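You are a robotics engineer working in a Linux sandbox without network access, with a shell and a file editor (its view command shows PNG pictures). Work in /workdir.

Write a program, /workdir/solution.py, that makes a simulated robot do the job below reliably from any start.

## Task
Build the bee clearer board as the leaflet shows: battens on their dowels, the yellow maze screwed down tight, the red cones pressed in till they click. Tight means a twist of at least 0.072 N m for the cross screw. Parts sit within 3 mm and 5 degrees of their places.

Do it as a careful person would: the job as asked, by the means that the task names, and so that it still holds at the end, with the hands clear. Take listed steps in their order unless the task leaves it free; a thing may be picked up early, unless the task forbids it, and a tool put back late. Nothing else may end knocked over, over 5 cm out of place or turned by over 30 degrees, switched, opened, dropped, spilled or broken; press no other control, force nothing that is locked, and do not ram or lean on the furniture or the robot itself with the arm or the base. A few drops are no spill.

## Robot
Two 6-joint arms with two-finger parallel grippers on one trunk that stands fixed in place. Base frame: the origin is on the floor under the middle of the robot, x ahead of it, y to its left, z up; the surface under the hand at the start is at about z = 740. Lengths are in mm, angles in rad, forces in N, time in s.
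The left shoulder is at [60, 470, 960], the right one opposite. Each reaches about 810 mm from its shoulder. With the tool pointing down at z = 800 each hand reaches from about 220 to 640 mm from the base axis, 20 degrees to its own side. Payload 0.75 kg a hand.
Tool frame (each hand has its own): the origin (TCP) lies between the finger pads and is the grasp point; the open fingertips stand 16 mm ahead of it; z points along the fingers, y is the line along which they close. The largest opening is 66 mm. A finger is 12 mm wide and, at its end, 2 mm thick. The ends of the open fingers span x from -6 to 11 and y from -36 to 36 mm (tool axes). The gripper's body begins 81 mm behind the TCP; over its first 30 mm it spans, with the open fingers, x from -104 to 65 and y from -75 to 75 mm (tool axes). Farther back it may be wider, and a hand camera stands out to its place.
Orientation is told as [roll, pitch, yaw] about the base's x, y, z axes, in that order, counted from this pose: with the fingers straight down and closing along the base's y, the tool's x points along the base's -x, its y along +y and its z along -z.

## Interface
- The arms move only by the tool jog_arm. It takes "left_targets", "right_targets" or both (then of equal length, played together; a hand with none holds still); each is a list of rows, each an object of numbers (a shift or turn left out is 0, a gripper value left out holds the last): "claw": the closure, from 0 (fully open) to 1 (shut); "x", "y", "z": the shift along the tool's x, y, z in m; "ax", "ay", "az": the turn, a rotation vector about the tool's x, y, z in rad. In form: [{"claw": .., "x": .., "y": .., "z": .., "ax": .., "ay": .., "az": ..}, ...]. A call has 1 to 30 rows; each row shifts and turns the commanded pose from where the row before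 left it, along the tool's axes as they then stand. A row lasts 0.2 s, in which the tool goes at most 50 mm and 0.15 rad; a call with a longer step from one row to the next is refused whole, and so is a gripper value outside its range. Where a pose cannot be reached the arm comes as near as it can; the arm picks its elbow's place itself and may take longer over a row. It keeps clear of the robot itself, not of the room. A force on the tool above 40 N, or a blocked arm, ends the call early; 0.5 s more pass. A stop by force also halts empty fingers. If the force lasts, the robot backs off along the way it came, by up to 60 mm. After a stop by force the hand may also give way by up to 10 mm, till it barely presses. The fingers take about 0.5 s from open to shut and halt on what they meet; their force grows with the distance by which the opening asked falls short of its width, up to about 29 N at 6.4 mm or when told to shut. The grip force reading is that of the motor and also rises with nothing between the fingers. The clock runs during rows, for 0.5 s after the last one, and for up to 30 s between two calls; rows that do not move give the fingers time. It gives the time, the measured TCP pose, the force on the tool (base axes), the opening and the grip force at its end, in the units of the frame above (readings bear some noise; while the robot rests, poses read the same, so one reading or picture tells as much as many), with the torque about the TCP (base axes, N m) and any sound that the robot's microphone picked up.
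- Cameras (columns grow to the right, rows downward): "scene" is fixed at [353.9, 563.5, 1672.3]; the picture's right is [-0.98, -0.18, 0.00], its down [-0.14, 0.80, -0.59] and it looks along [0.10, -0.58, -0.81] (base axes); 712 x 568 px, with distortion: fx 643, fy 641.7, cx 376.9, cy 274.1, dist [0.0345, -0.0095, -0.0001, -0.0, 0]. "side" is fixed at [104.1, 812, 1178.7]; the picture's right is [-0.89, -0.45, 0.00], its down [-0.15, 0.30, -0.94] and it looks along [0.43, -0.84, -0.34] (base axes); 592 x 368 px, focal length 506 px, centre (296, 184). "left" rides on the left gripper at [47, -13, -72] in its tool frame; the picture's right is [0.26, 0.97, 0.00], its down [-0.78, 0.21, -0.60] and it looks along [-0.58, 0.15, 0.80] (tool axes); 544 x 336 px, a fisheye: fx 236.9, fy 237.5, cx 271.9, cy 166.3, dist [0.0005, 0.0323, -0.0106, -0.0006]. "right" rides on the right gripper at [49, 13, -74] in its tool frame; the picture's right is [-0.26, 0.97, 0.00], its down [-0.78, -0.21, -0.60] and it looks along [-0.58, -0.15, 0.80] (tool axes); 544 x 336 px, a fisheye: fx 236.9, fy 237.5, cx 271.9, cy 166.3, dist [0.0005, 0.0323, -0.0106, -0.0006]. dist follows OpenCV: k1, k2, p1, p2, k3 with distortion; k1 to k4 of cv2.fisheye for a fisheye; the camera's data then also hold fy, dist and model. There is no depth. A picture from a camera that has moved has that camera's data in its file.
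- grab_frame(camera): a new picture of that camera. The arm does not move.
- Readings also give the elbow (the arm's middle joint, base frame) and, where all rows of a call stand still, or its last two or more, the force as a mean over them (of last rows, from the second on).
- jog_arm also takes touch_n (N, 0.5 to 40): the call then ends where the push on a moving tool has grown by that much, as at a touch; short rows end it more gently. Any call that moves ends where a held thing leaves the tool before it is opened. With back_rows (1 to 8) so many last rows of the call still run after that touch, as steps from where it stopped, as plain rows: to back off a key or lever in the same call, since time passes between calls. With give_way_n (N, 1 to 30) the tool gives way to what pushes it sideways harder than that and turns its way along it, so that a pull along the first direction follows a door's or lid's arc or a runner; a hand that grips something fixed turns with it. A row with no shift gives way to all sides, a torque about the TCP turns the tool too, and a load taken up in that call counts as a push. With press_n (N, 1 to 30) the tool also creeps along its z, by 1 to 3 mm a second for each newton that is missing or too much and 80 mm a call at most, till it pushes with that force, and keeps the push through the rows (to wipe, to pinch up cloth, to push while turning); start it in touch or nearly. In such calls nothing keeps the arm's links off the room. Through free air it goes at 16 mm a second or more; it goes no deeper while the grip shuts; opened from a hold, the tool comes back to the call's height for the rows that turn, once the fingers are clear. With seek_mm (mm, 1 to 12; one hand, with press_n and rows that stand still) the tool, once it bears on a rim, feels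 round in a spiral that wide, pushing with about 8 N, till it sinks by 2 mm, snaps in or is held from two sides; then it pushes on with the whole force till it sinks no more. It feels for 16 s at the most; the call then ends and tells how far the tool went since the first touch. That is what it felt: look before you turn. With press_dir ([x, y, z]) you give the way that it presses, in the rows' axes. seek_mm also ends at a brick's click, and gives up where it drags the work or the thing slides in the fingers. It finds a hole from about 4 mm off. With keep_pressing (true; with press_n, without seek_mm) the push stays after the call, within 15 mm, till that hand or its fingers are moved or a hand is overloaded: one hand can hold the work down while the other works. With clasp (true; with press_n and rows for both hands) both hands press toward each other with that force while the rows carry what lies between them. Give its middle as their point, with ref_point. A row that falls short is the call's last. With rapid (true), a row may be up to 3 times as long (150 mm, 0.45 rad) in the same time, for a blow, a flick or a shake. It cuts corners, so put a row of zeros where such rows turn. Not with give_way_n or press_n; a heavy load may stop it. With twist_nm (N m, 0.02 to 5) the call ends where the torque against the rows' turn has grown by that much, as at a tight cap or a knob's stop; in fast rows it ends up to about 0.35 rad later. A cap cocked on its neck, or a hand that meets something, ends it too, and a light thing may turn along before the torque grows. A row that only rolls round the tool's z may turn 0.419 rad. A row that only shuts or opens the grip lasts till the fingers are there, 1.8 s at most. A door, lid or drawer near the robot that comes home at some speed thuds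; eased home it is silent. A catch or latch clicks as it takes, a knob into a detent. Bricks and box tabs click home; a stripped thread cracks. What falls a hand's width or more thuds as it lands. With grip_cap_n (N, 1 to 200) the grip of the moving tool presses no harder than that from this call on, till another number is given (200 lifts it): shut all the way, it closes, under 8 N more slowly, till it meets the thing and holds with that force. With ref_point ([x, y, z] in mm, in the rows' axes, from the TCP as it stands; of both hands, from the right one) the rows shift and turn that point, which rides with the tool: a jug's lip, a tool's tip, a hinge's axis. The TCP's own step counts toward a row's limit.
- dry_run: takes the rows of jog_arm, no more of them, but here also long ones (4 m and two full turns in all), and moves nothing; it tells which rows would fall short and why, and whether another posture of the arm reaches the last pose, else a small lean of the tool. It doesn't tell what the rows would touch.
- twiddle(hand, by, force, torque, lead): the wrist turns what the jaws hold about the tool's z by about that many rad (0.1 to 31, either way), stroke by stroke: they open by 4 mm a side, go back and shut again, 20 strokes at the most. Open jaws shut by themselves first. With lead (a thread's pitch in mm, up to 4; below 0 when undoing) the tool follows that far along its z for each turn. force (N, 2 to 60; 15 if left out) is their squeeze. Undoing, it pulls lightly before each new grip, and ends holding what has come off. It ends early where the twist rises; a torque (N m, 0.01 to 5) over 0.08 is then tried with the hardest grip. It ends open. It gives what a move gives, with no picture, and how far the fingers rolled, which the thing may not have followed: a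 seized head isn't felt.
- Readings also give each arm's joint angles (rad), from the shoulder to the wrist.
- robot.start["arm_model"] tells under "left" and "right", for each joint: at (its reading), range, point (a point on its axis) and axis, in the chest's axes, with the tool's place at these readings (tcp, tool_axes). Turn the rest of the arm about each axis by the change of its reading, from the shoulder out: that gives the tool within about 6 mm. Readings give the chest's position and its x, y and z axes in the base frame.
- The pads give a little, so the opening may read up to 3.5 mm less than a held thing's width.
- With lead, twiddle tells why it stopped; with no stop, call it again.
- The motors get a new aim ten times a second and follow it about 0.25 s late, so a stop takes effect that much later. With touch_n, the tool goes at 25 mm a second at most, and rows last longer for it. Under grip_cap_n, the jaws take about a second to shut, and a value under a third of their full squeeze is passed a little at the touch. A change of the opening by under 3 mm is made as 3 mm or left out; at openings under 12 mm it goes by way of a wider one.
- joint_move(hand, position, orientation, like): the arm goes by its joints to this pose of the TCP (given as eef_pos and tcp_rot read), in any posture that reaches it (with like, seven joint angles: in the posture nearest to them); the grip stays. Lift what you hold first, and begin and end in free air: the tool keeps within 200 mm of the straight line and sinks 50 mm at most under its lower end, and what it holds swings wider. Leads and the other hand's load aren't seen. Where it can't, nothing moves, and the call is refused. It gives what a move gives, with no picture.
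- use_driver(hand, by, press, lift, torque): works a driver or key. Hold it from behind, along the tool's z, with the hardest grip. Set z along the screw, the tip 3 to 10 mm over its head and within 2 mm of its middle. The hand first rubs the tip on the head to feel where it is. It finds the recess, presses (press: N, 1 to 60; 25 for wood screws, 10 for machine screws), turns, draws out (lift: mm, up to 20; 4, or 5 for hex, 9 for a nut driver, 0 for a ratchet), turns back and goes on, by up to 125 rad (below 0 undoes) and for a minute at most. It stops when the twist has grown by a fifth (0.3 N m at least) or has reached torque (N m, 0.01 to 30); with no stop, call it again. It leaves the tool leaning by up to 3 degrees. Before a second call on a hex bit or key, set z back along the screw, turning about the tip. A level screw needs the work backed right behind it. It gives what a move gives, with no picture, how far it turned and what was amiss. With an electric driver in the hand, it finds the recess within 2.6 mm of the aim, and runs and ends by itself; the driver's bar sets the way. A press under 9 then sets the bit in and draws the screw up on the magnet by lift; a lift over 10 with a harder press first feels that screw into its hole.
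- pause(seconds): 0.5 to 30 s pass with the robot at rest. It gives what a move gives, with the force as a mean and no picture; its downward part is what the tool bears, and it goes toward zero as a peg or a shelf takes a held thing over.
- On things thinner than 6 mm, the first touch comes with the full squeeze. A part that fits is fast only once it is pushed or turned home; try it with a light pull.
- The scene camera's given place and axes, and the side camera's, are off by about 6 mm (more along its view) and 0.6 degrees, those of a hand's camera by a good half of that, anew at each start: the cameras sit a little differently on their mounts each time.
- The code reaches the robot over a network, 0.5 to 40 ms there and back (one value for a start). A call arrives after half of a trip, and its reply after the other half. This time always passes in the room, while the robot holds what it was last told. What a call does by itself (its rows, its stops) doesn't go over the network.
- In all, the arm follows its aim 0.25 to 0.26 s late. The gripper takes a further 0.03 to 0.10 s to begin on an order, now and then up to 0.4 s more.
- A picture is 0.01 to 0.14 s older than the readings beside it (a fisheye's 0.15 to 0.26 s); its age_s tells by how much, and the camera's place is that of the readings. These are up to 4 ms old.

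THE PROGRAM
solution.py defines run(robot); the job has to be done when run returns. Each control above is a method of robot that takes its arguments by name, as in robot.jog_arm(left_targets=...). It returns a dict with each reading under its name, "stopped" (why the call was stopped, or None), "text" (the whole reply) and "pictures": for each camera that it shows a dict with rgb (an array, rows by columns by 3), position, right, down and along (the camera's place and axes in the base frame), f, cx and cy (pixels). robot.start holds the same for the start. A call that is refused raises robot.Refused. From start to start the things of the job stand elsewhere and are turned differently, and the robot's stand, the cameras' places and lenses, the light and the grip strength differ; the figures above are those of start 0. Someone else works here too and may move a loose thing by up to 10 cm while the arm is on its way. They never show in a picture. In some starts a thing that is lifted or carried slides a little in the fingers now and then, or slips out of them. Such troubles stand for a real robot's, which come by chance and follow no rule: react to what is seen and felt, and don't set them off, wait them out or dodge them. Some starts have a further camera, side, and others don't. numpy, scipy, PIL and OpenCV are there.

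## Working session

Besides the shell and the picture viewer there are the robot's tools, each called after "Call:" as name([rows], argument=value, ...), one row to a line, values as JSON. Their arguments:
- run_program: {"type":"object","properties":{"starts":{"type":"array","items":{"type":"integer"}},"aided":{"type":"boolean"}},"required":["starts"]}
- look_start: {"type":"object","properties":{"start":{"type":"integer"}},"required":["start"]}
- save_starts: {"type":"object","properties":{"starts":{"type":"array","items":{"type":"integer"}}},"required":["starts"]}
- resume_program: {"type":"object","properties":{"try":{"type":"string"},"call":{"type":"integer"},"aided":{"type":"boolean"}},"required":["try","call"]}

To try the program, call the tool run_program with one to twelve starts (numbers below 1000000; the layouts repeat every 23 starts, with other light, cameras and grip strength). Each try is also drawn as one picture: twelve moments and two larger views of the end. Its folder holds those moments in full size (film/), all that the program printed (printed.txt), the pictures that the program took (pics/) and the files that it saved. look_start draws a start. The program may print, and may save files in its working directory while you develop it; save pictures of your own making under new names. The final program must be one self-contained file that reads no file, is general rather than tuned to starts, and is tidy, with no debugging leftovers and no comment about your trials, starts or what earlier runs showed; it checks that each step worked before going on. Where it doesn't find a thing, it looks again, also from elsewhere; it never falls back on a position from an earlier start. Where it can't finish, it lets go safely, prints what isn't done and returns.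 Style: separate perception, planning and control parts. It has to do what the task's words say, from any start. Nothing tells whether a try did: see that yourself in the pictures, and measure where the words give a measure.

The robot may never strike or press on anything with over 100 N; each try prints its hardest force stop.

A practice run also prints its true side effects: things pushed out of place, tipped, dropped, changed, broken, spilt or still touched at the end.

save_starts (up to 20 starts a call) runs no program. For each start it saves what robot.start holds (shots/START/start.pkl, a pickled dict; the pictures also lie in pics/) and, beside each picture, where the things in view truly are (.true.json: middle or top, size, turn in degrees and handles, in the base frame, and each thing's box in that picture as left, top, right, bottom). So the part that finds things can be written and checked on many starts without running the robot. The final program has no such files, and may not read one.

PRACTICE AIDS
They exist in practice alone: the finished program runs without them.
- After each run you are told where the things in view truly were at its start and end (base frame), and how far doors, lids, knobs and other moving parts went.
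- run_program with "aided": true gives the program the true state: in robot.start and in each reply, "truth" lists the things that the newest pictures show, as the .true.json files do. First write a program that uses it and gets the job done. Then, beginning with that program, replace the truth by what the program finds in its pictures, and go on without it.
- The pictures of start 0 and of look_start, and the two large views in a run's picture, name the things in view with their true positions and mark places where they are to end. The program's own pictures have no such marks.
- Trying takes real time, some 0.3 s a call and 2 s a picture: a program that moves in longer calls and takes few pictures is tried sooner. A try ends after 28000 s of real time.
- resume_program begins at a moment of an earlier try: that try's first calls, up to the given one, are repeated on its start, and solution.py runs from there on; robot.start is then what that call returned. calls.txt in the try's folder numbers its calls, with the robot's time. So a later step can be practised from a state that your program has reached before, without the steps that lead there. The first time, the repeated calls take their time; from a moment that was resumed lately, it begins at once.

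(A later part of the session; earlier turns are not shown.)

```bash
cd /workdir && cat src/80_survey* src/90_job* && cat dev/wrap.py dev/build.py
```

```text
# ======================================================================================
# Control: looking over the table
# ======================================================================================

Shot = collections.namedtuple("Shot", "view arm q shows_board")


class Survey:
    """Finds the board and everything round it, and calibrates the arms on the way."""

    # Stations: a point of the board as it first lay (x mirrored for the right arm), distance and turn.
    CLOSE = [(230, 20, 330, 0), (150, 0, 290, 0), (120, 30, 190, 0), (200, -20, 200, -0.7), (240, 70, 220, 1.2)]
    WIDE = [(150, 220, 280, 0.4), (400, 240, 280, 0), (370, 100, 270, 0), (370, -90, 270, 0)]
    SHIFTS = [(0, 0), (-25, 20), (-50, -50), (50, 40), (20, -30)]

    def __init__(self, hands):
        self.hands, self.rig, self.room, self.sight = hands, hands.rig, hands.room, hands.sight
        self.board, self.first_place, self.calibrated, self.rounds = hands.board, None, False, 0

    def look_round(self):
        """Brings the room up to date. Looks again from elsewhere while a part is missing."""
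        for arm in self.rig.arms.values():
            if arm.model.mount is None:
                self._find_mount(arm)
            self.hands.park(arm)
        if not self.calibrated:
            self.sight.forget()
            self._find_board()
            self.first_place = self.board.frame
        for _ in range(2):
            shift, self.rounds = self.SHIFTS[self.rounds % len(self.SHIFTS)], self.rounds + 1
            shots = [shot for arm in self.rig.arms.values() for shot in self._shots(arm, shift)]
            for view, arm, q, _ in shots:
                view.camera = arm.model.tool(q) @ arm.model.mount
            chart = Chart([shot.view for shot in shots])
            if not self.calibrated:
                self.room.front, self.room.right = find_table_edges(chart)
                self.calibrated = True
            if self._take_stock(chart):
                break

    def _find_mount(self, arm):
        def mount():
            picture = self.rig.picture(arm.hand)
            return find_camera_mount(picture, told_tool_pose(self.rig.reply, arm.hand), arm.opening)

        found = [mount()]
        self.hands.park(arm)
        found.append(mount())
        note("mount", [(m[:3, 3], fit.support) for m, fit in found])  # DEV
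        arm.model.mount = max(found, key=lambda pair: pair[1].support)[0]

    def _distant_views(self):
        """Views of the whole table with their cameras' doubt: the fixed cameras first, then the hands."""
        for camera in self.rig.fixed_cameras:
            picture = self.rig.picture(camera)
            yield View(picture, told_camera_pose(picture)), spread(6, 8, 0.011, 0.011)
        for arm, x in itertools.product(self.rig.arms.values(), (520, 440)):
            tool = looking_at(arm, np.array([x, 0.3 * arm.shoulder[1] - 60, TABLE]), 340)
            if tool is not None:
                self.hands.travel(arm, tool, Fingers.WIDEST)
                view = self.rig.look(arm)
                self.hands.park(arm)
                yield view, spread(8, 8, 0.05, 0.05)

    def _find_board(self):
        for view, doubt in self._distant_views():
            frame = find_board(view, self.sight.assembly, doubt, self.board.local)
            if frame is not None:
                self.board.frame = frame
                self.sight.calibration.board_may_have_moved(15, 0.02)
                if self.board not in self.room.things:
                    self.room.things.append(self.board)
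                return
        raise Mishap("the board is not to be seen")

    def _shot(self, arm, point, distance, turn):
        """Looks at a point, if the arm can."""
        tool = looking_at(arm, point, distance, turn)
        if tool is None or arm.model.joints_for(tool) is None:
            return None
        self.hands.travel(arm, tool, Fingers.WIDEST)
        view = self.rig.look(arm)
        try:
            self.sight.board_in(arm, view)
        except Mishap:
            return Shot(view, arm, arm.q, False)
        return Shot(view, arm, arm.q, True)

    def _shots(self, arm, shift):
        """One arm's views from its stations."""
        side = np.sign(arm.shoulder[1])
        stations = [(self.board.frame, self.CLOSE[:1] if self.calibrated else self.CLOSE),
                    (self.first_place, self.CLOSE[1:2] * self.calibrated + self.WIDE)]
        shots = [self._shot(arm, apply(frame, (side * (x + shift[0]), y + shift[1], 0)), distance, turn)
                 for frame, own in stations for x, y, distance, turn in own]
        shots = [shot for shot in shots if shot is not None]
        self.hands.park(arm)
        if sum(shot.shows_board for shot in shots) < (1 if self.calibrated else 4):
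            self._find_board()
            raise Mishap(f"the {arm.hand} hand did not see the board")
        return shots

    def _take_stock(self, chart):
        """Finds all that is not fixed anew. Tells whether all parts are there."""
        room, complete = self.room, True
        blocks = room.of(BLOCK)
        room.things[:] = [thing for thing in room.things if thing.seat is not None
                          or thing in [self.board] + blocks or thing.carrier in blocks]
        for shape in (LONG, SHORT, MAZE, CONE, BLOCK):
            wanted = max(sum(slot.shape is shape for slot in SLOTS), 1) - len(room.of(shape))
            frames = find_parts(chart, shape, wanted, room, self.board) if wanted else []
            complete &= len(frames) == wanted
            for part in [Part(shape, frame) for frame in frames]:
                room.things.append(part)
                if resting_height(part.frame[:3, 3], self.board) > TABLE:
                    part.ride(self.board)
                for at in ScrewBlock.SCREWS if shape is BLOCK else ():
                    room.things.append(Part(SCREW, pose(at), part))
        room.things += find_lumps(chart, room)
        note("stock", chart, room)  # DEV
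        return complete


# ======================================================================================
# The job
# ======================================================================================

class Job:
    """Fills the slots in the leaflet's order, and looks round anew after each mishap."""

    MISHAPS, STEPS = 14, 120

    def __init__(self, robot):
        self.rig, self.room = Rig(robot), Room()
        self.sight = Sight(self.rig, self.room)
        self.hands = Hands(self.rig, self.room, self.sight)
        self.screwing, self.survey = Screwing(self.hands), Survey(self.hands)
        self.arms, self.board = list(self.rig.arms.values()), self.sight.board
        self.planner = Planner(self.arms, self.room, self.board)
        self.place, self.tight, self.mishaps, self.rakes = None, [], 0, 0
        self.surveyed = self.inspected = False

    def run(self):
        for _ in range(self.STEPS):
            checkpoint(self)  # DEV
            try:
                if not self.step():
                    break
            except Mishap as mishap:
                print(f"Mishap: {mishap}.")
                note("MISHAP", mishap)  # DEV
                self.mishaps, self.surveyed = self.mishaps + 1, False
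                self.hands.let_go()
                if self.mishaps > self.MISHAPS:
                    break
        with contextlib.suppress(Mishap):
            self.hands.make_room_for([])
        undone = [slot.name for slot in SLOTS if not self.done(slot)]
        print("Not done: " + ", ".join(undone) + "." if undone else "The board is built.")

    def occupant(self, slot):
        return next((part for part in self.room.of(slot.shape) if part.seat is not None
                     and norm(part.seat[:3, 3] - slot.seats[0][:3, 3]) < 1), None)

    def done(self, slot):
        part = self.occupant(slot)
        return part is not None and (slot.shape is not SCREW or part in self.tight)

    def loose(self, shape):
        return [part for part in self.room.of(shape) if part.seat is None]

    def step(self):
        """Does the next thing that is to be done. Tells whether there was one."""
        pending = [slot for slot in SLOTS if not self.done(slot)]
        if not self.surveyed:
            self.survey.look_round()
            self.recognise_seated()
            self.surveyed = True
        elif not pending:
            if self.inspected:
                return False
            self.inspect()
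        elif pending[0] is not SLOTS[0] and not self.board_is_in_place():
            self.bring_board()
        else:
            self.work_on([slot for slot in pending if slot.shape is pending[0].shape])
        return True

    def board_is_in_place(self):
        return self.place is not None and norm(self.board.frame[:3, 3] - self.place[:3, 3]) < 25

    def work_on(self, slots):
        """Takes the nearest loose part a step towards one of these alike slots."""
        shape = slots[0].shape
        empty = [slot for slot in slots if self.occupant(slot) is None][:1 if shape is LONG else None]
        if not empty:
            screw = self.occupant(slots[0])
            self.screwing.drive(screw)
            self.tight.append(screw)
            return
        if not self.loose(shape):
            raise Mishap(f"no {shape.name} is to be found")
        pairs = sorted(itertools.product(self.loose(shape), empty), key=lambda pair: norm(
            pair[0].frame[:2, 3] - (self.board.frame @ pair[1].seats[0])[:2, 3]))
        if not any(self.advance(part, slot) for part, slot in pairs):
            raise Mishap(f"no {shape.name} can be taken where it lies")

    def advance(self, part, slot):
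        """Fits a part, or moves it to where that is easier. Tells whether there was a way."""
        note("WORK", slot.name, part.frame[:3, 3])  # DEV
        if part.shape is CONE and is_lying(part.frame):
            return self.shift(part, self.planner.righting(part, slot))
        move = direct = self.planner.fitting(part, slot)
        if part.shape is not SCREW and (direct is None or direct.cost > 2 * Planner.EASY):
            move = cheapest([direct, self.planner.relay(part, slot)])
        hard = move is None or move.cost > 2 * Planner.EASY + 6 * self.rakes
        if part.shape in (SHORT, MAZE) and hard and self.rake(part):
            return True
        if move is None or move is not direct:
            return self.shift(part, move)
        note("fit", [arm.hand for arm in move.grips], move.cost, [np.degrees(tilt_of(DOWN @ (part.frame @ grip.tool)[:3, :3])) for grip in move.grips.values()])  # DEV
        self.hands.take(part, move.grips)
        self.fit(part, min(slot.seats, key=lambda seat: np.abs(self.board.frame @ seat - move.target).sum()))
        return True

    def rake(self, part):
        """Swings an end of a part nearer. Tells whether there was a way."""
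        stroke = self.planner.raking(part)
        if stroke is None:
            return False
        self.hands.rake(part, *stroke)
        self.rakes, self.surveyed = self.rakes + 1, False
        return True

    def shift(self, part, move):
        """Carries out a move to a resting place. Tells whether there was one."""
        if move is None:
            return False
        note("shift", part.shape.name, [arm.hand for arm in move.grips], move.cost, move.target[:3, 3], np.degrees(tilt_of(move.target)))  # DEV
        self.hands.take(part, move.grips)
        self.hands.put_down(move.target)
        return True

    def bring_board(self):
        """Takes a step towards pulling the board within reach, since its far side is not."""
        place = self.planner.working_place()
        way = self.planner.board_way(place)
        intruders = [thing for thing in self.planner.intruders(way) if thing.shape in (LONG, SHORT, MAZE, CONE)]
        part = min(intruders, key=lambda thing: thing.shape is LONG, default=None)
        if part is None:
            batten = self.occupant(SLOTS[0])
            move = self.planner.two_handed(batten, place @ batten.seat)
            if move is None:
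                raise Mishap("the board is out of reach")
            self.hands.pull_board(batten, move.grips, place)
            self.place = place
        elif not self.shift(part, self.planner.ride(part) if part.shape is LONG else self.planner.clearing(part, way)):
            raise Mishap(f"the {part.shape.name} cannot be taken out of the board's way")

    def fit(self, part, seat):
        """Puts the held part onto its seat, and checks that it sits there."""
        if part.shape is SCREW:
            self.screwing.insert(seat)
            return
        if part.shape is SHORT:
            self.hands.lap_in(seat)
        else:
            self.hands.mate(seat, {LONG: Board.DOWEL_HEIGHT, MAZE: Board.PEG_HEIGHT, CONE: Cone.COLLAR}[part.shape])
        self.hands.release()
        if part.shape is CONE:
            part.seat = part.local = seat
        elif not self.sits(part, seat, (0.9, -0.5, 0)):
            raise Mishap(f"the {part.shape.name} does not sit on its seat")

    def sits(self, part, seat, turns):
        """Looks whether a part is on a seat, and notes it as fitted or as loose."""
        holes, found = apply(self.board.frame @ seat, part.shape.holes), part.frame
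        part.carrier, part.seat, part.local = self.board, seat, seat
        for point in holes if part.shape is LONG else [holes.mean(0)]:
            if not any(self._seems_to_sit(part, point, turn) for turn in turns):
                part.seat, part.frame = None, found
                return False
        return True

    def _seems_to_sit(self, part, point, turn):
        arm = min(self.arms, key=lambda arm: norm(arm.shoulder - point))
        tool = looking_at(arm, point, 175, turn * np.sign(arm.shoulder[1]), deg(24))
        if tool is None:
            return False
        self.hands.make_room_for([arm])
        self.hands.travel(arm, tool, Fingers.WIDEST)
        try:
            misses = self.sight.off_seat(arm, self.rig.look(arm), part, part.seat)
        except Mishap:
            return False
        near = norm(apply(part.frame, part.shape.holes) - point) < 130
        note("sits", part.shape.name, misses[near])  # DEV
        return misses[near].max() < 2.0

    def recognise_seated(self):
        """Counts battens and the maze as fitted where they are found on their seats."""
        for slot in SLOTS:
            for part, seat in itertools.product(self.loose(slot.shape), slot.seats):
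                points = [np.sort(apply(frame, slot.shape.holes), 0) for frame in (part.frame, self.board.frame @ seat)]
                if (slot.shape in (LONG, SHORT, MAZE) and self.occupant(slot) is None
                        and np.abs(points[0] - points[1])[:, :2].max() < 10):
                    self.sits(part, seat, (0.9, -0.5, 0))

    def inspect(self):
        """Checks that the short battens, which lie loose on top, have stayed down during the later steps."""
        for part in [self.occupant(slot) for slot in SLOTS if slot.shape is SHORT]:
            if not self.sits(part, part.seat, (-0.5, 0.9, 0)):
                raise Mishap("a short batten has left its seat")
        self.inspected = True


def run(robot):
    Job(robot).run()
import sys
sys.path.insert(0,'/workdir/dev')
import lib
def run(robot): lib.main(robot,stop=lambda job:job.mishaps>4)
"""src/*.py -> one self-contained file"""
import glob,re,sys
out=sys.argv[1] if len(sys.argv)>1 else '/workdir/final.py'
parts=[''.join(l for l in open(f) if not l.rstrip().endswith('# DEV')).strip('\n') for f in sorted(glob.glob('/workdir/src/*.py'))]
text='\n\n\n'.join(parts)+'\n'
text=re.sub(r'\n{4,}','\n\n\n',text)
text=re.sub(r'\n\n\n( +\S)',r'\n\n\1',text)
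compile(text,out,'exec')
assert not re.search(r'\b(note|checkpoint|trace_move)\(',text)
open(out,'w').write(text);print(out,text.count('\n'),'lines; longest',max(map(len,text.splitlines())))
```

```bash
cd /workdir && cat src/50_plan*
```

```text
# ======================================================================================
# Planning: free room and reach
# ======================================================================================

def box_points(low, high, step):
    """Points on a box's faces."""
    axes = [np.linspace(a, b, int(np.ceil((b - a) / step)) + 1) for a, b in zip(low, high)]
    points = np.stack(np.meshgrid(*axes), -1).reshape(-1, 3)
    return points[(np.isclose(points, low) | np.isclose(points, high)).any(1)]


@functools.cache
def outline_points(shape):
    return np.concatenate([box_points(low, high, 12) for low, high in shape.blocks])


@functools.cache
def hand_points(opening):
    """Points on the hand in the tool's axes, and the room that each of them wants to spare."""
    fingers = np.concatenate(Fingers(opening).hulls(12)[:2] + Fingers(opening).hulls(2)[2:])
    body = np.concatenate([box_points((-32, -75, -111), (32, 75, -81), 18),
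                           box_points((-104, -26, -140), (-32, 26, -81), 18),
                           box_points((32, -28, -96), (65, 28, -60), 15),
                           box_points((-40, -40, -240), (40, 40, -111), 40)])
    return np.concatenate([fingers, body]), np.r_[np.zeros(len(fingers)), np.full(len(body), 6.0)]


class Room:
    """The table top and all that stands on it or next to it."""

    WALL_GAP = 20.0

    def __init__(self):
        self.things = []
        self.front, self.right = 0.0, -1000.0       # the table's edges
        self.trunk = Part(Lump(((-400, -700, 0), (188, 700, 838))), pose())

    def of(self, shape):
        return [thing for thing in self.things if thing.shape is shape]

    @staticmethod
    def distances(points, things):
        """How far each point is from the nearest of the things, up to 60; below 0 inside one."""
        gaps = np.full(len(points), 60.0)
        for thing in things:
            local, blocks = apply(inverse(thing.frame), points), thing.shape.blocks
            near = np.all((local > blocks[:, 0].min(0) - 60) & (local < blocks[:, 1].max(0) + 60), 1)
            if near.any():
                beyond = np.maximum(blocks[:, None, 0] - local[near], local[near] - blocks[:, None, 1])
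                distances = norm(np.maximum(beyond, 0)) + np.minimum(beyond.max(-1), 0)
                gaps[near] = np.minimum(gaps[near], distances.min(0))
        return gaps

    def gaps(self, points, ignore=()):
        """How far each point is from the nearest thing or the wall, the table aside."""
        things = [thing for thing in self.things + [self.trunk] if thing not in ignore]
        return np.minimum(self.distances(points, things), points[:, 1] - (self.right - self.WALL_GAP))

    def hand_gap(self, tool, opening, ignore=()):
        points, spare = hand_points(round(opening))
        points = apply(tool, points)
        return (np.minimum(self.gaps(points, ignore), points[:, 2] - TABLE) - spare).min()

    def crowding(self, tool, opening, ignore):
        """The cost of the hand's nearness to things; a light brush is allowed."""
        gap = self.hand_gap(tool, opening, ignore)
        if gap < -3:
            return np.inf
        beside = self.hand_gap(raised(tool, 4), opening, ignore) if gap < 6 else gap
        return max(2.5 - gap, 0) ** 2 / 2 + max(6 - beside, 0) ** 2 / 12

    def on_table(self, points, margin):
        return np.all(points[..., :2] > (self.front + margin, self.right + margin), -1)


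class FreeRoom:
    """How much room there is for a part round each point of the table and of the board's top."""

    CELL = 6.0
    MARKS = np.array([(x, y, 14) for x, y in Board.CONE_HOLES + [(0, 0)]]
                     + [(x, y, 3) for x, y, _ in BOARD.dowels + BOARD.pegs])

    def __init__(self, room, board, part, reserved=()):
        self.corner = np.array([room.front, room.right])
        axes = [np.arange(low, high, self.CELL) for low, high in zip(self.corner, (720, 560))]
        self.points = np.stack(np.meshgrid(*axes, [TABLE], indexing="ij"), -1)[:, :, 0].copy()
        points = self.points.reshape(-1, 3)
        local = apply(inverse(board.frame), points)[:, :2]
        beyond = np.abs(local) - Board.HALF
        outside = norm(np.maximum(beyond, 0)) + np.minimum(beyond.max(1), 0)
        points[outside < 0, 2] += Board.THICK
        others = [thing for thing in room.things if thing not in (part, board)] + list(reserved)
        self.gaps = np.min([np.abs(outside), room.distances(points + 3 * EZ, others),
                            (points[:, :2] - self.corner - (15, 45)).min(1),
                            (norm(local[:, None] - self.MARKS[:, :2]) - self.MARKS[:, 2]).min(1)],
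                           0).reshape(self.points.shape[:2])

    def spots(self, radius):
        return self.points[::3, ::3][self.gaps[::3, ::3] > radius]

    def beds(self, shape):
        """Poses in which a part could lie with room for the fingers round it."""
        if shape is CONE:
            return np.array([lying_cone(spot, heading) for spot in self.spots(38) for heading in circle(12)])
        length, width, _ = shape.blocks[:, 1].max(0)
        spots, beds = self.spots(width + 14), []
        for yaw in circle(24):
            middle_line = spots[:, None] + np.linspace(-1, 1, 13)[:, None] * (length - width / 2) * rot_z(yaw)[:, 0]
            cells = np.moveaxis((middle_line[..., :2] - self.corner) / self.CELL, -1, 0)
            gaps = ndimage.map_coordinates(self.gaps, cells, order=1).min(1)
            beds += [pose(spot, rot_z(yaw)) for spot in spots[gaps > 24]]
        return np.array(beds)


def strain(arm, tools):
    """How ill tool poses suit an arm; infinite for those out of its reach."""
    q, span = arm.model.postures(tools)
    swivel, bend, roll = np.abs(q[..., 3]), q[..., 4], np.abs(q[..., 5])
    excess = np.stack([(span - 553) / 20, (290 - span) / 30, (q[..., 1] - 1.07) / 0.05, (0.6 - bend) / 0.17,
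                       (bend - 1.7) / 0.17, (swivel - 0.4) / 0.8, (roll - 2.2) / 0.28], -1)
    return np.where(excess.max(-1) > 2.15, np.inf, np.square(np.maximum(excess, 0)).sum(-1))


def looking_at(arm, point, distance, turn=0.0, slant=0.0):
    """An easy tool pose from which the hand's camera sees the point, at least so much aslant, or None."""
    outward, sight = rot_z(heading_of(point - arm.shoulder)), unit(np.array([-0.45, 0, 0.9]))
    axes = np.array([outward @ rot_y(-lean) @ rot_z(turn) @ DOWN for lean in deg(np.arange(-20, 50, 5))])
    tools = np.array([pose(point - own @ ((48, 0, -74) + distance * sight), own) for own in axes])
    costs = strain(arm, tools) + 4 * (1 + tools[:, 2, 2])
    costs[(tools[:, 2, 3] < TABLE + 70) | (axes[:, 2] @ sight < -np.cos(slant))] = np.inf
    return tools[costs.argmin()] if np.isfinite(costs.min()) else None


def route(arm, goal, room, load):
    """Joint angles that lead to the goal, with the shoulder lifted on the way as far as is needed."""
    ignore = [] if load is None else [load]

    def gap(q):
        tool = arm.model.tool(q)
        hand = room.hand_gap(tool, arm.opening, ignore)
        if load is None:
            return hand
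        points = apply(tool @ load.local, outline_points(load.shape))
        return min(hand, room.gaps(points, ignore).min(), points[:, 2].min() - TABLE)

    steps = 3 + int(np.abs(goal - arm.q) @ (600, 600, 500, 200, 200, 150) / 35)
    wanted = min(15, gap(arm.q) - 2, gap(goal) - 2) if steps < 6 else 15
    best = (-np.inf, None)
    for lift in (0, 0.03, 0.06, 0.1, 0.15, 0.22, 0.3):
        ends = np.array([arm.q, goal]) - lift * np.eye(6)[1]
        least = min(map(gap, np.linspace(*ends, steps)))
        best = max(best, (least - 20 * lift, lift))
        if least >= wanted:
            break
    return [goal] if best[1] == 0 else [*(np.array([arm.q, goal]) - best[1] * np.eye(6)[1]), goal]


# ======================================================================================
# Planning: grips and moves
# ======================================================================================

Grip = collections.namedtuple("Grip", "tool opening cost")        # the tool in the part's axes
Move = collections.namedtuple("Move", "cost grips target")        # grips by arm


def fingertips_at(point, axes):
    """The tool pose at which the fingertips' lowest corner is level with the point."""
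    corner = 5.5 * abs(axes[2, 0]) * EZ
    return pose(point + corner - axes @ (Fingers.PAD_MIDDLE, 0, Fingers.TIP), axes)


def batten_grips(batten, insets=(44,)):
    """Grips across a batten, with the camera over the nearer end."""
    return [Grip(fingertips_at(rot_z(turn) @ (inset - batten.half, 0, 3.5), tool_axes(turn, deg(lean))),
                 opening, ((lean - 10) / 18) ** 2 + abs(inset - insets[0]) / 40 + (32 - opening) / 6)
            for turn in (0, np.pi) for lean in range(-30, 51, 10) for inset in insets
            for opening in (32, 26)]


def maze_grips():
    return [Grip(fingertips_at(np.array([x, 0, 2.5]), tool_axes(turn, deg(lean))), 65,
                 (lean / 18) ** 2 + abs(x) / 20)
            for turn in (0, np.pi) for lean in range(-30, 41, 10) for x in (0, -10, 10)]


def screw_grips():
    return [Grip(fingertips_at(-0.8 * EZ, tool_axes(turn, deg(lean))), 20, (lean / 18) ** 2)
            for turn in circle(24) for lean in range(0, 46, 4)]


def standing_cone_grips():
    """Grips from above that bring the fingertips down on the flange."""
    return [Grip(fingertips_at((Cone.FLANGE + 1.0) * EZ, tool_axes(turn, deg(lean))), 44, (lean / 8) ** 2)
            for turn in circle(24) for lean in range(0, 21, 4)]


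def lying_cone_grip(turn, lean, roll=0.0, cost=0.0):
    """A grip on the band. With turn pi the camera is on the tip's side."""
    axes = rot_z(roll) @ rot_y(-Cone.LYING_TILT) @ tool_axes(turn, lean)
    return Grip(pose(Cone.BAND * EZ - axes @ Fingers.PAD, axes), 46, cost)


def carrying_cone_grips():
    return [lying_cone_grip(turn, deg(lean), deg(roll), (lean / 25) ** 2 + (roll / 12) ** 2)
            for turn in (0, np.pi) for lean in range(-40, 51, 10) for roll in range(-30, 31, 10)]


def righting_cone_grips():
    """Grips from the tip's side, so that the cone can be swung upright."""
    return [lying_cone_grip(np.pi, deg(50)), lying_cone_grip(0, deg(-40), cost=1.0)]


def hooking(arm, frame, x, side, turn):
    """The easiest pose at which the shut fingers stand behind a side of a long part."""
    leans = deg(np.arange(10, 48, 2))
    points = apply(frame, np.array([(x, side * (22 + 12 * np.tan(lean)), 2.5) for lean in leans]))
    tools = np.array([fingertips_at(point, rot_z(heading_of(point - arm.shoulder)) @ rot_y(-lean) @ tool_axes(turn))
                      for point, lean in zip(points, leans)])
    return tools[np.argmin(strain(arm, tools) + 4 * leans)]


def teetering_cone(point, heading, tilt):
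    """A cone on its collar's rim, from where it falls upright."""
    axes = rot_z(heading) @ rot_y(tilt)
    return pose(point + Cone.COLLAR * axes[:, 2] + 12.4 * np.sin(tilt) * EZ, axes)


def at_rest(shape, frame):
    """The pose that a part comes to rest in; a teetering cone falls upright."""
    if shape is not CONE or is_lying(frame):
        return frame
    rim = apply(frame, -Cone.COLLAR * EZ)
    return pose(rim + (Cone.COLLAR - 12.4 * np.sin(tilt_of(frame))) * EZ)


def grips_for(shape, frame):
    if shape is CONE:
        return carrying_cone_grips() if is_lying(frame) else standing_cone_grips()
    return batten_grips(SHORT, (98, 72, 44)) if shape is SHORT else maze_grips() if shape is MAZE else screw_grips()


def grip_strains(arm, frames, grips):
    """For each pose of a part and each grip, how ill it suits the arm."""
    tools = np.array([grip.tool for grip in grips])
    return strain(arm, np.array(frames)[:, None] @ tools) + [grip.cost for grip in grips]


def upright_strain(arms, points):
    """How ill it suits the better arm to reach the points from straight above."""
    return np.min([strain(arm, np.array([fingertips_at(point, tool_axes(heading_of(point - arm.shoulder)))
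                                         for point in points])) for arm in arms], 0)


def cheapest(moves):
    return min((move for move in moves if move is not None), key=lambda move: move.cost, default=None)


class Planner:
    """Chooses grips, resting places and the board's working place."""

    EASY = 7.0

    def __init__(self, arms, room, board):
        self.arms, self.room, self.board = arms, room, board

    def move(self, part, grips, targets, extra=0.0, start=None, accept=None, arms=None):
        """The easiest way for an arm to take the part to one of the targets, or None.

        Extra adds a cost to each target; accept may turn a target down; start replaces the part's pose.
        """
        arms, targets = arms or self.arms, np.array(targets)
        start = part.frame if start is None else start
        if not len(targets):
            return None
        costs = np.full((len(arms), len(grips), len(targets)), np.inf)
        for a, arm in enumerate(arms):
            taking = grip_strains(arm, [start], grips)[0]
            for g in np.argsort(taking)[:min(np.isfinite(taking).sum(), 60)]:
                taking[g] += self.room.crowding(start @ grips[g].tool, grips[g].opening, [part])
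                if np.isfinite(taking[g]):
                    costs[a, g] = taking[g] + strain(arm, targets @ grips[g].tool) + extra
        best, accepted, weighed = Move(np.inf, None, None), {}, 0
        for a, g, t in zip(*np.unravel_index(np.argsort(costs, axis=None), costs.shape)):
            if costs[a, g, t] >= best.cost - 0.2 or weighed > 400 or len(accepted) > 60:
                break
            if accepted.get(t, True):
                weighed += 1
                cost = costs[a, g, t] + self.room.crowding(targets[t] @ grips[g].tool, grips[g].opening, [part])
                if cost < best.cost and t not in accepted:
                    accepted[t] = accept is None or accept(targets[t])
                if cost < best.cost and accepted[t]:
                    best = Move(cost, {arms[a]: grips[g]}, targets[t])
        return best if best.grips else None

    def two_handed(self, batten, target, extra=0.0):
        """The move that takes a long batten to a target by both ends, or None."""
        cost, grips = extra, {}
        for arm in self.arms:
            side = np.sign(arm.shoulder[1] * batten.frame[1, 0])
            own = [grip for grip in batten_grips(LONG, (44, 28, 70, 110)) if grip.tool[0, 3] * side > 0]
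            move = self.move(batten, own, [target], arms=[arm])
            if move is None:
                return None
            cost, grips = cost + move.cost, grips | move.grips
        return Move(cost, grips, target)

    def ride(self, batten):
        """A move that lays a long batten on the board, by both ends or else by its middle, or None."""
        def crowded(frame):
            return self.room.gaps(apply(frame, outline_points(LONG)), [batten, self.board]).min() < 5

        places = [pose((x, y, 0)) for x in (0, 35, -35, 70, 105) for y in (45, 55)]
        frames = [self.board.frame @ place for place in places]
        extras = [abs(place[0, 3]) / 25 + 50 * crowded(frame) for place, frame in zip(places, frames)]
        return cheapest([self.two_handed(batten, frame, extra) for frame, extra in zip(frames, extras)]
                        + [self.move(batten, batten_grips(LONG, (LONG.half,)), frames, np.add(extras, 14))])

    def raking(self, part):
        """A stroke of the shut fingers that hooks the far side of a long part and swings that end nearer.

        Gives the arm and its tool's poses, or None.
        """
        half, outline = part.shape.blocks[:, 1, 0].max(), outline_points(part.shape)
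        best = (np.inf, None)
        for arm, end, swing in itertools.product(self.arms, (1, -1), deg([50, 35, 20])):
            far = np.sign(part.frame[:3, 1] @ (part.frame[:3, 3] - arm.shoulder))
            pivot = -0.35 * half * end * EX
            frames = [part.frame @ pose(pivot, rot_z(-end * far * angle)) @ pose(-pivot)
                      for angle in np.linspace(0, swing, 5)]
            if any(self.room.gaps(apply(frame, outline), [part] + self.room.of(BLOCK)).min() < 0 for frame in frames[1:]):
                continue
            afterwards = grip_strains(arm, frames[-1:], grips_for(part.shape, part.frame)).min()
            for turn in deg([0, 30, -30, 90, -90]):
                tools = np.array([hooking(arm, frame, end * (half - 18), far, turn) for frame in frames])
                cost = strain(arm, tools).max() + min(afterwards, 20) + 1 / swing + abs(turn)
                if cost < best[0]:
                    cost += max(self.room.crowding(tool, 0, [part]) for tool in tools)
                    best = min(best, (cost, (arm, tools)), key=lambda pair: pair[0])
        note("rake", best[0])  # DEV
        return best[1]

    def fitting(self, part, slot, start=None):
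        """The move that takes a part straight to its slot, or None."""
        targets = self.board.frame @ slot.seats @ pose(Screw.STANDING * EZ * (part.shape is SCREW))
        if part.shape is LONG:
            return self.two_handed(part, targets[0])
        return self.move(part, grips_for(part.shape, pose()), targets, start=start)

    def _fitting_strain(self, slot, frames):
        """Roughly how hard it is to take a part from each of these poses to its slot."""
        grips, costs = grips_for(slot.shape, pose()), []
        for arm in self.arms:
            seating = grip_strains(arm, self.board.frame @ slot.seats, grips).min(0)
            easy = np.argsort(seating)[:16]
            costs.append((grip_strains(arm, frames, [grips[g] for g in easy]) + seating[easy]).min(1))
        return np.min(costs, 0)

    def _nearby(self, part, frames, costs, count):
        """The cheapest of the poses and their costs, the way there included."""
        costs = costs + norm(frames[:, :3, 3] - part.frame[:3, 3]) / 150
        best = np.argsort(costs)[:min(count, np.isfinite(costs).sum())]
        return frames[best], costs[best]

    def relay(self, part, slot):
        """A move to a place from which the part can be fitted, or None."""
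        if part.shape is LONG:
            return None if part.carrier is self.board else self.ride(part)
        free = FreeRoom(self.room, self.board, part)
        beds = free.beds(part.shape) if part.shape is not CONE else np.array(
            [pose(spot + Cone.COLLAR * EZ, rot_z(yaw)) for spot in free.spots(28) for yaw in circle(6)])
        if not len(beds):
            return None

        def can_be_fitted(bed):
            then = self.fitting(part, slot, bed)
            return then is not None and then.cost < self.EASY

        beds, costs = self._nearby(part, beds, self._fitting_strain(slot, beds), 900)
        return self.move(part, grips_for(part.shape, part.frame), beds, costs, accept=can_be_fitted)

    def righting(self, cone, slot, reserved=()):
        """The next move for a lying cone: upright, best within the slot's reach, or to where that can be done."""
        free = FreeRoom(self.room, self.board, cone, reserved)
        spots = free.spots(28)
        if not len(spots):
            return None
        standing = np.array([pose(spot + Cone.COLLAR * EZ) for spot in spots])
        onward = upright_strain(self.arms, spots)
        if slot is not None:
            onward = np.minimum(onward + 3, self._fitting_strain(slot, standing))

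        def swing(start):
            extra = onward + norm(spots - start[:3, 3]) / 150
            best = np.argsort(extra)[:20]
            targets = [teetering_cone(spot, heading, deg(16)) for spot in spots[best] for heading in circle(18)]
            return self.move(cone, righting_cone_grips(), targets, np.repeat(extra[best], 18), start)

        def can_be_righted(bed):
            then = swing(bed)
            return then is not None and then.cost < onward.min() + 6

        direct, beds = swing(cone.frame), free.beds(CONE)
        if not len(beds) or direct is not None and direct.cost < onward.min() + 7:
            return direct
        ease = np.min([grip_strains(arm, beds, righting_cone_grips()).min(1) for arm in self.arms], 0)
        beds, costs = self._nearby(cone, beds, ease, 600)
        return self.move(cone, carrying_cone_grips(), beds, costs, accept=can_be_righted) or direct

    def clearing(self, part, reserved):
        """A move that takes a part out of reserved room, or None."""
        move = self.righting(part, None, reserved) if part.shape is CONE and is_lying(part.frame) else None
        free = FreeRoom(self.room, self.board, part, reserved)
        beds = free.beds(part.shape) if is_lying(part.frame) or part.shape is not CONE else np.array(
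            [pose(spot + Cone.COLLAR * EZ, rot_z(yaw)) for spot in free.spots(28) for yaw in circle(6)])
        if move is not None or not len(beds):
            return move
        return self.move(part, grips_for(part.shape, part.frame), *self._nearby(part, beds, 0.0, 900))

    def board_way(self, place):
        """The room that the board and the fingers on it need on the way to a place."""
        twist = twist_between(self.board.frame, place)
        middles = [0] + [batten.local[0, 3] for batten in self.room.of(LONG) if batten.carrier is self.board]
        outline = Lump(((min(middles) - 270, -115, -9), (max(middles) + 270, 128, 40)))
        return [Part(outline, nudged(self.board.frame, share * twist)) for share in np.linspace(0, 1, 7)]

    def intruders(self, way):
        """The things on the table that stand in a way."""
        def intrudes(thing):
            points = apply(thing.frame, outline_points(thing.shape))
            return self.room.distances(points, way).min() < min(self.room.distances(points, way[:1]).min() - 2, 0)

        return [thing for thing in self.room.things if self.board not in (thing, thing.carrier) and intrudes(thing)]

    def working_place(self):
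        """Where the board is to lie so that the arms reach all of it."""
        places = np.array([flat_pose(x, y, TABLE + Board.THICK, np.pi / 2)
                           for x in self.room.front + np.arange(97, 200, 12) for y in np.arange(-200, 30, 12)])
        costs = norm(places[:, :3, 3] - self.board.frame[:3, 3]) / 250
        screws = [screw.frame[:3, 3] for screw in self.room.of(SCREW)]
        fetcher = min(self.arms, key=lambda arm: sum(norm(screw - arm.shoulder) for screw in screws))
        for slot in SLOTS:
            seats = places @ slot.seats[0]
            if slot.shape is LONG:
                for arm in self.arms:
                    own = [grip for grip in batten_grips(LONG) if grip.tool[0, 3] * arm.shoulder[1] > 0]
                    costs += grip_strains(arm, seats, own).min(1)
            elif slot.shape in (SCREW, CONE):
                costs += upright_strain(self.arms, seats[:, :3, 3]) * (2 if slot.shape is SCREW else 1)
            if slot.shape is SCREW:
                costs += grip_strains(fetcher, seats, screw_grips()).min(1)
        least, best = np.inf, self.board.frame
        for index in np.argsort(costs):
            if costs[index] >= least:
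                break
            inside = [thing.shape for thing in self.intruders(self.board_way(places[index]))]
            cost = costs[index] + sum(1.5 if shape in (SHORT, MAZE, CONE) else 50 for shape in inside
                                      if shape is not LONG)
            if cost < least:
                least, best = cost, places[index]
        note("place", best[:2, 3], least)  # DEV
        return best
```

```bash
cd /workdir && cat src/30_fit* src/40_find*
```

```text
# ======================================================================================
# Perception: fitting shapes to pictures
# ======================================================================================

def spread(across, height, tilt, turn):
    """The covariance of a twist, from its standard deviations."""
    return np.diag(np.square([across, across, height, tilt, tilt, turn]))


def carried(origin, point):
    """The matrix that retells a twist about origin as a twist about point."""
    matrix = np.eye(6)
    matrix[:3, 3:] = cross(np.eye(3), point - origin).T
    return matrix


class View:
    """A picture with its lens, its camera's pose and the pixels that show the room."""

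    IMAGE_CIRCLE = 1.1

    def __init__(self, picture, camera):
        self.rgb = picture["rgb"].astype(np.float32)
        self.lens, self.camera = Lens(picture), camera
        self.usable = np.zeros(self.rgb.shape[:2], np.uint8)
        self.usable[3:-3, 3:-3] = 1
        if self.lens.fisheye:
            rows, columns = np.indices(self.usable.shape)
            radius = np.hypot(columns - self.lens.centre[0], rows - self.lens.centre[1])
            self.usable[radius > self.IMAGE_CIRCLE * self.lens.focal[0]] = 0

    @property
    def eye(self):
        return self.camera[:3, 3]

    def project(self, points):
        return self.lens.project((points - self.eye) @ self.camera[:3, :3])

    def sees(self, points):
        pixels = np.rint(self.project(points)).astype(int)
        columns, rows = np.moveaxis(np.clip(pixels, 0, self.lens.size - 1), -1, 0)
        return (self.usable[rows, columns] > 0) & ((points - self.eye) @ self.camera[:3, 2] > 5)

    def sample(self, pixels):
        pixels = pixels.astype(np.float32)
        return cv2.remap(self.rgb, pixels[..., 0], pixels[..., 1], cv2.INTER_LINEAR,
                         borderMode=cv2.BORDER_REPLICATE)

    def hide_fingers(self, tool, opening):
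        for hull in Fingers(opening).hulls():
            pixels = cv2.convexHull(np.rint(self.project(apply(tool, hull))).astype(np.int32))
            cv2.fillConvexPoly(self.usable, pixels, 0)
            cv2.polylines(self.usable, [pixels], True, 0, 4)


class Fit:
    """A shape's pose in one view, its covariance, and how much of the shape was found.

    The support is the share of the expected edges that were found. Of the edges that fix a level
    direction, weakest is the least share that was found and missed the greatest that was not.
    """

    def __init__(self, frame, covariance, search=None, on_edge=None):
        self.frame, self.covariance = frame, covariance
        self.found, self.support, self.weakest, self.missed = 0.0, 0.0, 0.0, 1.0
        if search is not None:
            self.found = search.worth[on_edge].sum()
            self.support = self.found / max(search.worth.sum(), 1)
            shares = np.linalg.inv(search.hold() + 0.5 * np.eye(2))
            self.weakest = np.linalg.eigvals(shares @ search.hold(on_edge)).real.min()
            self.missed = np.linalg.eigvals(shares @ search.hold(~on_edge)).real.max()

    def good(self, support=0.65, found=30):
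        return self.support >= support and self.found >= found


class EdgeSearch:
    """The tone's drops across each visible edge of a shape, within a reach in pixels."""

    LEAST_DROP, EDGE_NOISE = 9.0, 0.55

    def __init__(self, view, shape, frame, others):
        edges = moved_edges(frame, shape.edges(apply(inverse(frame), view.eye)))
        points = edges[:, 0]
        keep = view.sees(points)
        keep[keep] = ~hidden(view.eye, points[keep], others)
        edges, points = edges[keep], points[keep]
        pixels = view.project(points)
        along = (view.project(points + 0.1 * edges[:, 1]) - pixels) / 0.1
        normals = unit(along)[:, ::-1] * (1, -1)
        outward = np.sum(normals * (view.project(points + 0.3 * edges[:, 2]) - pixels), 1)
        normals *= np.sign(outward)[:, None]
        gradient = np.stack([np.sum(normals * (view.project(points + 0.1 * axis) - pixels), 1) / 0.1
                             for axis in np.eye(3)], 1)
        self.view, self.pixels, self.normals, self.tones = view, pixels, normals, edges[:, 3]
        self.jacobian = np.hstack([gradient, cross(points - frame[:3, 3], gradient)])
        # Samples that crowd into the same pixels must not count as independent.
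        self.worth = np.minimum(norm(along) / 4, 1.5)

    def hold(self, chosen=slice(None)):
        """How firmly the chosen edges fix the shape in the two level directions."""
        level = unit(self.jacobian[chosen, :2])
        return level.T * self.worth[chosen] @ level

    def uncertainty(self, covariance):
        """How far, in pixels, most edges may lie from where they are expected."""
        variances = np.sum(self.jacobian @ covariance * self.jacobian, 1)
        return np.sqrt(np.percentile(variances, 85))

    def scan(self, reach):
        steps = np.arange(-reach - 1, reach + 1.01, 0.5)
        across = self.pixels[:, None] + steps[:, None] * self.normals[:, None]
        sideways = self.normals[:, None, ::-1] * (1, -1)
        colours = sum(self.view.sample(across + side * sideways) for side in (-0.8, 0, 0.8)) / 3
        tone = np.einsum("nsc,nc->ns", colours, self.tones)
        self.drops = np.maximum(tone[:, :-4] + tone[:, 1:-3] - tone[:, 3:-1] - tone[:, 4:], 0) / 2
        self.steps = steps[2:-2]

    def best_guess(self, mean, covariance, blur, rng):
        """The twist that lays most edges on drops, by drawing and narrowing."""
        scores = ndimage.gaussian_filter1d(np.tanh(self.drops / 40), 2 * blur, axis=1)
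        scores *= self.worth[:, None]
        scores[:, [0, -1]] = 0
        rows = np.arange(0, len(scores), 1 + len(scores) // 150)
        floor = 1e-4 * covariance
        for _ in range(4):
            twists = rng.multivariate_normal(mean, covariance, 700, check_valid="ignore")
            index = np.rint((twists @ self.jacobian[rows].T - self.steps[0]) * 2).astype(int)
            total = scores[rows, np.clip(index, 0, len(self.steps) - 1)].sum(1)
            best = twists[np.argsort(-total)[:25]]
            mean, covariance = best.mean(0), 1.3 * np.cov(best.T) + floor
        return mean

    def match(self, twist, slack):
        """For each edge the offset of the likeliest drop, and its weight."""
        drops, expected = self.drops, self.jacobian @ twist
        peaks = (drops >= np.roll(drops, 1, 1)) & (drops >= np.roll(drops, -1, 1))
        nearness = np.exp(-0.125 * ((self.steps - expected[:, None]) / slack) ** 2)
        index = np.clip((drops * peaks * nearness).argmax(1), 1, len(self.steps) - 2)
        before, peak, after = (drops[np.arange(len(index)), index + k] for k in (-1, 0, 1))
        bend = np.minimum(before - 2 * peak + after, -1e-6)
        offsets = self.steps[index] + 0.5 * np.clip(0.5 * (before - after) / bend, -1, 1)
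        weights = (peak > self.LEAST_DROP) / (1 + ((offsets - expected) / slack) ** 2) ** 2
        return offsets, weights * self.worth


def fit_shape(view, shape, start, prior, others=(), seed=0):
    """Moves a shape from its start pose, within the prior covariance, onto the view's edges."""
    rng, information = np.random.default_rng(seed), np.linalg.inv(prior)
    frame, doubt, reach, rounds_at_finest = start, prior, None, 0
    while rounds_at_finest < 2:
        search = EdgeSearch(view, shape, frame, others)
        if len(search.pixels) < 6:
            return Fit(start, prior)
        reach = min(2.5 * search.uncertainty(prior), 40) if reach is None else reach / 2.2
        reach = max(np.ceil(reach), 3)
        rounds_at_finest += reach == 3
        search.scan(reach)
        so_far, twist = twist_between(start, frame), np.zeros(6)
        if reach > 4:
            twist = search.best_guess(twist, doubt, reach / 8, rng)
        for slack in (reach / 6 + 0.5, reach / 12 + 0.6, 0.8, 0.8):
            offsets, weights = search.match(twist, slack)
            weighted = search.jacobian.T * weights / search.EDGE_NOISE ** 2
            covariance = np.linalg.inv(information + weighted @ search.jacobian)
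            twist = covariance @ (weighted @ offsets - information @ so_far)
        frame, doubt = nudged(frame, twist), doubt / 5 + covariance
    offsets, weights = search.match(twist, 1.0)
    on_edge = weights > 0.25 * search.worth
    fit = Fit(frame, covariance, search, on_edge)
    fit.search, fit.on_edge, fit.offsets = search, on_edge, offsets - search.jacobian @ twist  # DEV
    return fit


def best_fit(view, shape, starts, prior, others=()):
    """The best of the fits from several start poses."""
    fits = []
    for seed, start in enumerate(starts):
        fits.append(fit_shape(view, shape, start, prior, others, seed))
        if fits[-1].good(0.9, 20) and fits[-1].missed < 0.4:
            break
    return max(fits, key=lambda fit: fit.support ** 2 * np.sqrt(fit.found))




# ======================================================================================
# Perception: finding things on the table
# ======================================================================================

class Chart:
    """The table from above, pieced together from views; the closest view counts most."""

    LOW, HIGH = np.array([170.0, -760.0]), np.array([900.0, 640.0])
    BACK = 600.0                            # only behind this do leaflets stand

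    def __init__(self, views, cell=3.0):
        self.views, self.cell = views, cell
        self.xs, self.ys = (np.arange(low, high, cell) for low, high in zip(self.LOW, self.HIGH))
        self.points = np.stack(np.meshgrid(self.xs, self.ys, [TABLE + Board.THICK], indexing="ij"), -1)[:, :, 0]
        self.colours, sharpness = [], []
        for view in views:
            sight = self.points - view.eye
            seen = ndimage.minimum_filter(view.sees(self.points), 3)
            sharpness.append(seen * -sight[..., 2] * 300 ** 2 / norm(sight) ** 3)
            self.colours.append(view.sample(view.project(self.points)))
        self.sharpness = np.array(sharpness, np.float32)
        self.seen = self.sharpness.max(0) > 0.06

    def blend(self, feature, favour=4.0):
        """A feature of each view's colours, averaged with favour for the sharper views."""
        weights = self.sharpness ** favour
        total = sum(weight * feature(colours) for weight, colours in zip(weights, self.colours))
        return total / (weights.sum(0) + 0.03 ** favour)

    def _rise(self, tone, axis):
        def rise(colours):
            slopes = np.gradient(cv2.GaussianBlur(colours @ np.float32(tone), (0, 0), 0.7))
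            return slopes[axis] / (np.hypot(*slopes) + 9)
        return cv2.GaussianBlur(self.blend(rise), (0, 0), 0.8)

    def outline_scores(self, shape):
        """For each cell, how well the shape's outline matches round it at best, and at which yaw."""
        edges = shape.edges(5000 * EZ)
        half = int(norm(edges[:, 0, :2]).max() / self.cell) + 2
        rises = [np.pad(self._rise(edges[0, 3], axis), half) for axis in (0, 1)]
        edges = edges[::1 + len(edges) // 60]
        pulls = -unit(edges[:, 2]) / len(edges)
        (rows, columns), yaws = self.seen.shape, np.arange(0, np.pi, min(2.2 / half, 0.1))
        scores = np.zeros((len(yaws), rows, columns), np.float32)
        for score, yaw in zip(scores, yaws):
            cells = np.rint(edges[:, 0] @ rot_z(yaw).T / self.cell).astype(int) + half
            for (row, column, _), pull in zip(cells, pulls @ rot_z(yaw).T):
                for rise, weight in zip(rises, pull):
                    cv2.scaleAdd(rise[row:row + rows, column:column + columns], weight, score, score)
        return scores.max(0), yaws[scores.argmax(0)]

    def redness(self):
        feature = self.blend(lambda c: c @ np.float32([1, -2, 1]) / (c.sum(-1) + 30))
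        return cv2.GaussianBlur(np.clip(feature, 0, 0.5), (0, 0), 7 / self.cell)

    def peaks(self, scores, least, count):
        """The cells of the highest peaks."""
        top = (scores == ndimage.maximum_filter(scores, int(20 / self.cell) | 1)) & (scores > least)
        return [tuple(cell) for cell in np.argwhere(top)[np.argsort(-scores[top])[:count]]]

    def unlike_table(self):
        """The share of the views in which each cell is not the bare blue-grey table."""
        def unlike(colours):
            red, green, blue = np.moveaxis(cv2.GaussianBlur(colours, (0, 0), 0.7), -1, 0) + 8
            blueness, light = np.log(blue / red), np.log(green)
            table = (blueness > 0.03) & self.seen
            usual = np.median(blueness[table]) if table.any() else 0.2
            around = cv2.medianBlur(np.uint8(40 * light), int(100 / self.cell) | 1) / 40
            white = (green > 205) & (blueness < 0.3 * usual) & (self.points[..., 0] > self.BACK)
            return (blueness < 0.3 * usual - 0.06) | (blueness > usual + 0.3) | (light < around - 0.55) | white
        return self.blend(unlike, 1.0)


def resting_height(point, board):
    """The height of what is under a point: the board or the table."""
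    on_board = np.all(np.abs(apply(inverse(board.frame), point)[:2]) < Board.HALF)
    return TABLE + Board.THICK * on_board


def fit_in_views(views, shape, starts, prior, others):
    """Fits a shape in the views that show it best, one after the other. Gives its support and pose."""
    def shown(view):
        return np.linalg.det(EdgeSearch(view, shape, starts[0], others).hold() + 0.1 * np.eye(2))

    def latest(chain):
        return max(chain[::-1], key=lambda fit: fit.good(0.6, 8))

    first, *more = sorted(views, key=shown, reverse=True)[:3]
    best = (0.0, None)
    fits = [fit_shape(first, shape, start, prior, others) for start in starts]
    for fit in sorted(fits, key=lambda fit: -fit.support * fit.found)[:3]:
        chain = [fit]
        for view in more:
            known = latest(chain)
            chain.append(fit_shape(view, shape, known.frame, known.covariance + prior / 10, others))
        found = sum(fit.found for fit in chain)
        support = found / (1 + sum(fit.found / fit.support for fit in chain if fit.found))
        if found > 10 and max(fit.weakest for fit in chain) > 0.5 and support > best[0]:
            best = (support, latest(chain).frame)
    return best


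def find_board(view, shape, doubt, last):
    """The board's pose from a view whose camera is known only within doubt, or None."""
    chart = Chart([view], 5.0)
    scores, yaws = chart.outline_scores(BOARD)
    guesses = [(pose(chart.points[cell], rot_z(yaws[cell])), spread(6, 1, 0.002, 0.03))
               for cell in chart.peaks(scores, 0.1, 4)]
    for start, prior in guesses + [(last, spread(40, 1, 0.002, 0.12))] * (last is not None):
        lever = carried(view.eye, start[:3, 3])
        fit = best_fit(view, shape, [start] * 4, prior + lever @ doubt @ lever.T)
        note("find board", view, fit, start)  # DEV
        if fit.good(0.55, 60) and fit.weakest > 0.35:
            sight = fit.frame[:3, 3] - view.eye
            middle = view.eye + sight * (TABLE + Board.THICK - view.eye[2]) / sight[2]
            return pose(middle, rot_z(yaw_of(fit.frame) % np.pi))
    return None


def find_parts(chart, shape, count, room, board):
    """The poses of up to so many things of a shape that the room does not know of yet."""
    if shape is CONE:
        scores, least, prior = chart.redness(), 0.15, spread(6, 0.7, 0.03, 0.25)
    else:
        (scores, yaws), least = chart.outline_scores(shape), 0.35
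        prior = spread(3, 0.7, 0.003, 3 / shape.blocks[..., 0].max())
    known = [thing for thing in room.things if thing is not board and not isinstance(thing.shape, Lump)]
    scores *= room.on_table(chart.points, -20)
    scores[scores > least] *= room.distances(chart.points[scores > least] + 4 * EZ, known) > 5
    found = []
    for cell in chart.peaks(scores, least, 4 * count + 12):
        point = chart.points[cell] * (1, 1, 0)
        point[2] = resting_height(point, board)
        others = known + [Part(shape, frame) for frame in found]
        if len(found) == count or room.distances(point[None] + 5 * EZ, others)[0] < 3:
            continue
        if shape is CONE:
            starts = [lying_cone(point - 6 * rot_z(heading)[:, 0], heading) for heading in circle(12)]
            starts.append(pose(point + Cone.COLLAR * EZ))
        else:
            starts = [pose(point, rot_z(yaws[cell]))]
        support, frame = fit_in_views(chart.views, shape, starts, prior, others + [board])
        if support < 0.8 and point[2] > TABLE:
            askew = fit_in_views(chart.views, shape, starts, prior + spread(0, 5, 0.05, 0), others + [board])
            if askew[0] > support and askew[1][2, 3] > point[2] - 2:
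                support, frame = askew
        note("find", shape.name, float(scores[cell]), point[:2], float(support))  # DEV
        if support > 0.66:
            found.append(squared_up(shape, frame))
    return found


def find_table_edges(chart):
    """The x of the table's front edge and the y of its right edge."""
    table = (chart.unlike_table < 0.5) & chart.seen
    front = chart.xs[np.argmax(table.sum(1) > 250 / chart.cell)]
    right = chart.ys[np.argmax(table.sum(0) > 200 / chart.cell)]
    return front, right


def easel_behind(chart, blob):
    """A slope that rises behind a blob's front edge, the only part of a tall thing that the chart shows in place."""
    columns = np.flatnonzero(blob.any(0))
    fronts = chart.points[blob.argmax(0)[columns], columns] * (1, 1, 0)
    lines = [pose(point, rot_z(yaw)) for point in fronts[::4] for yaw in deg(np.arange(-20, 21))]
    line = max(lines, key=lambda line: np.sum(np.abs(apply(inverse(line), fronts)[:, 0]) < 6))
    local = apply(inverse(line), fronts)
    along = local[np.abs(local[:, 0]) < 12, 1]
    steps = [((x - 3, along.min() - 5, 0), (200, along.max() + 5, 2 * x + 45)) for x in range(0, 121, 20)]
    return Part(Lump(*steps), raised(line, TABLE))


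def find_lumps(chart, room):
    """Boxes round whatever else stands on the table; the large ones at the back count as easels."""
    strange = (chart.unlike_table > 0.7) & room.on_table(chart.points, 12)
    fitted = [thing for thing in room.things if thing.seat is not None]
    for things, margin in ((room.things, 9), (fitted, 22)):
        strange[strange] = room.distances(chart.points[strange], things) > margin
    labels, count = ndimage.label(ndimage.binary_opening(ndimage.binary_closing(strange), iterations=2))
    light, redness, lumps = chart.blend(lambda c: np.log(c[..., 1] + 8)), chart.redness(), []
    for label in range(1, count + 1):
        blob = labels == label
        points = chart.points[blob][:, :2]
        middle, sizes, angle = cv2.minAreaRect(np.float32(points))
        half = np.array(sizes) / 2 + chart.cell
        dark = light[blob].mean() < np.median(light[ndimage.binary_dilation(blob, iterations=10)]) - 0.08
        if middle[0] > Chart.BACK + 80 and half.max() > 60:
            lumps.append(easel_behind(chart, blob))
        elif half.min() > 45 or (dark and redness[blob].mean() < 0.1):
            lumps.append(Part(Lump(((*-half, 0), (*half, 36))), flat_pose(*middle, TABLE, deg(angle))))
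    return lumps
```

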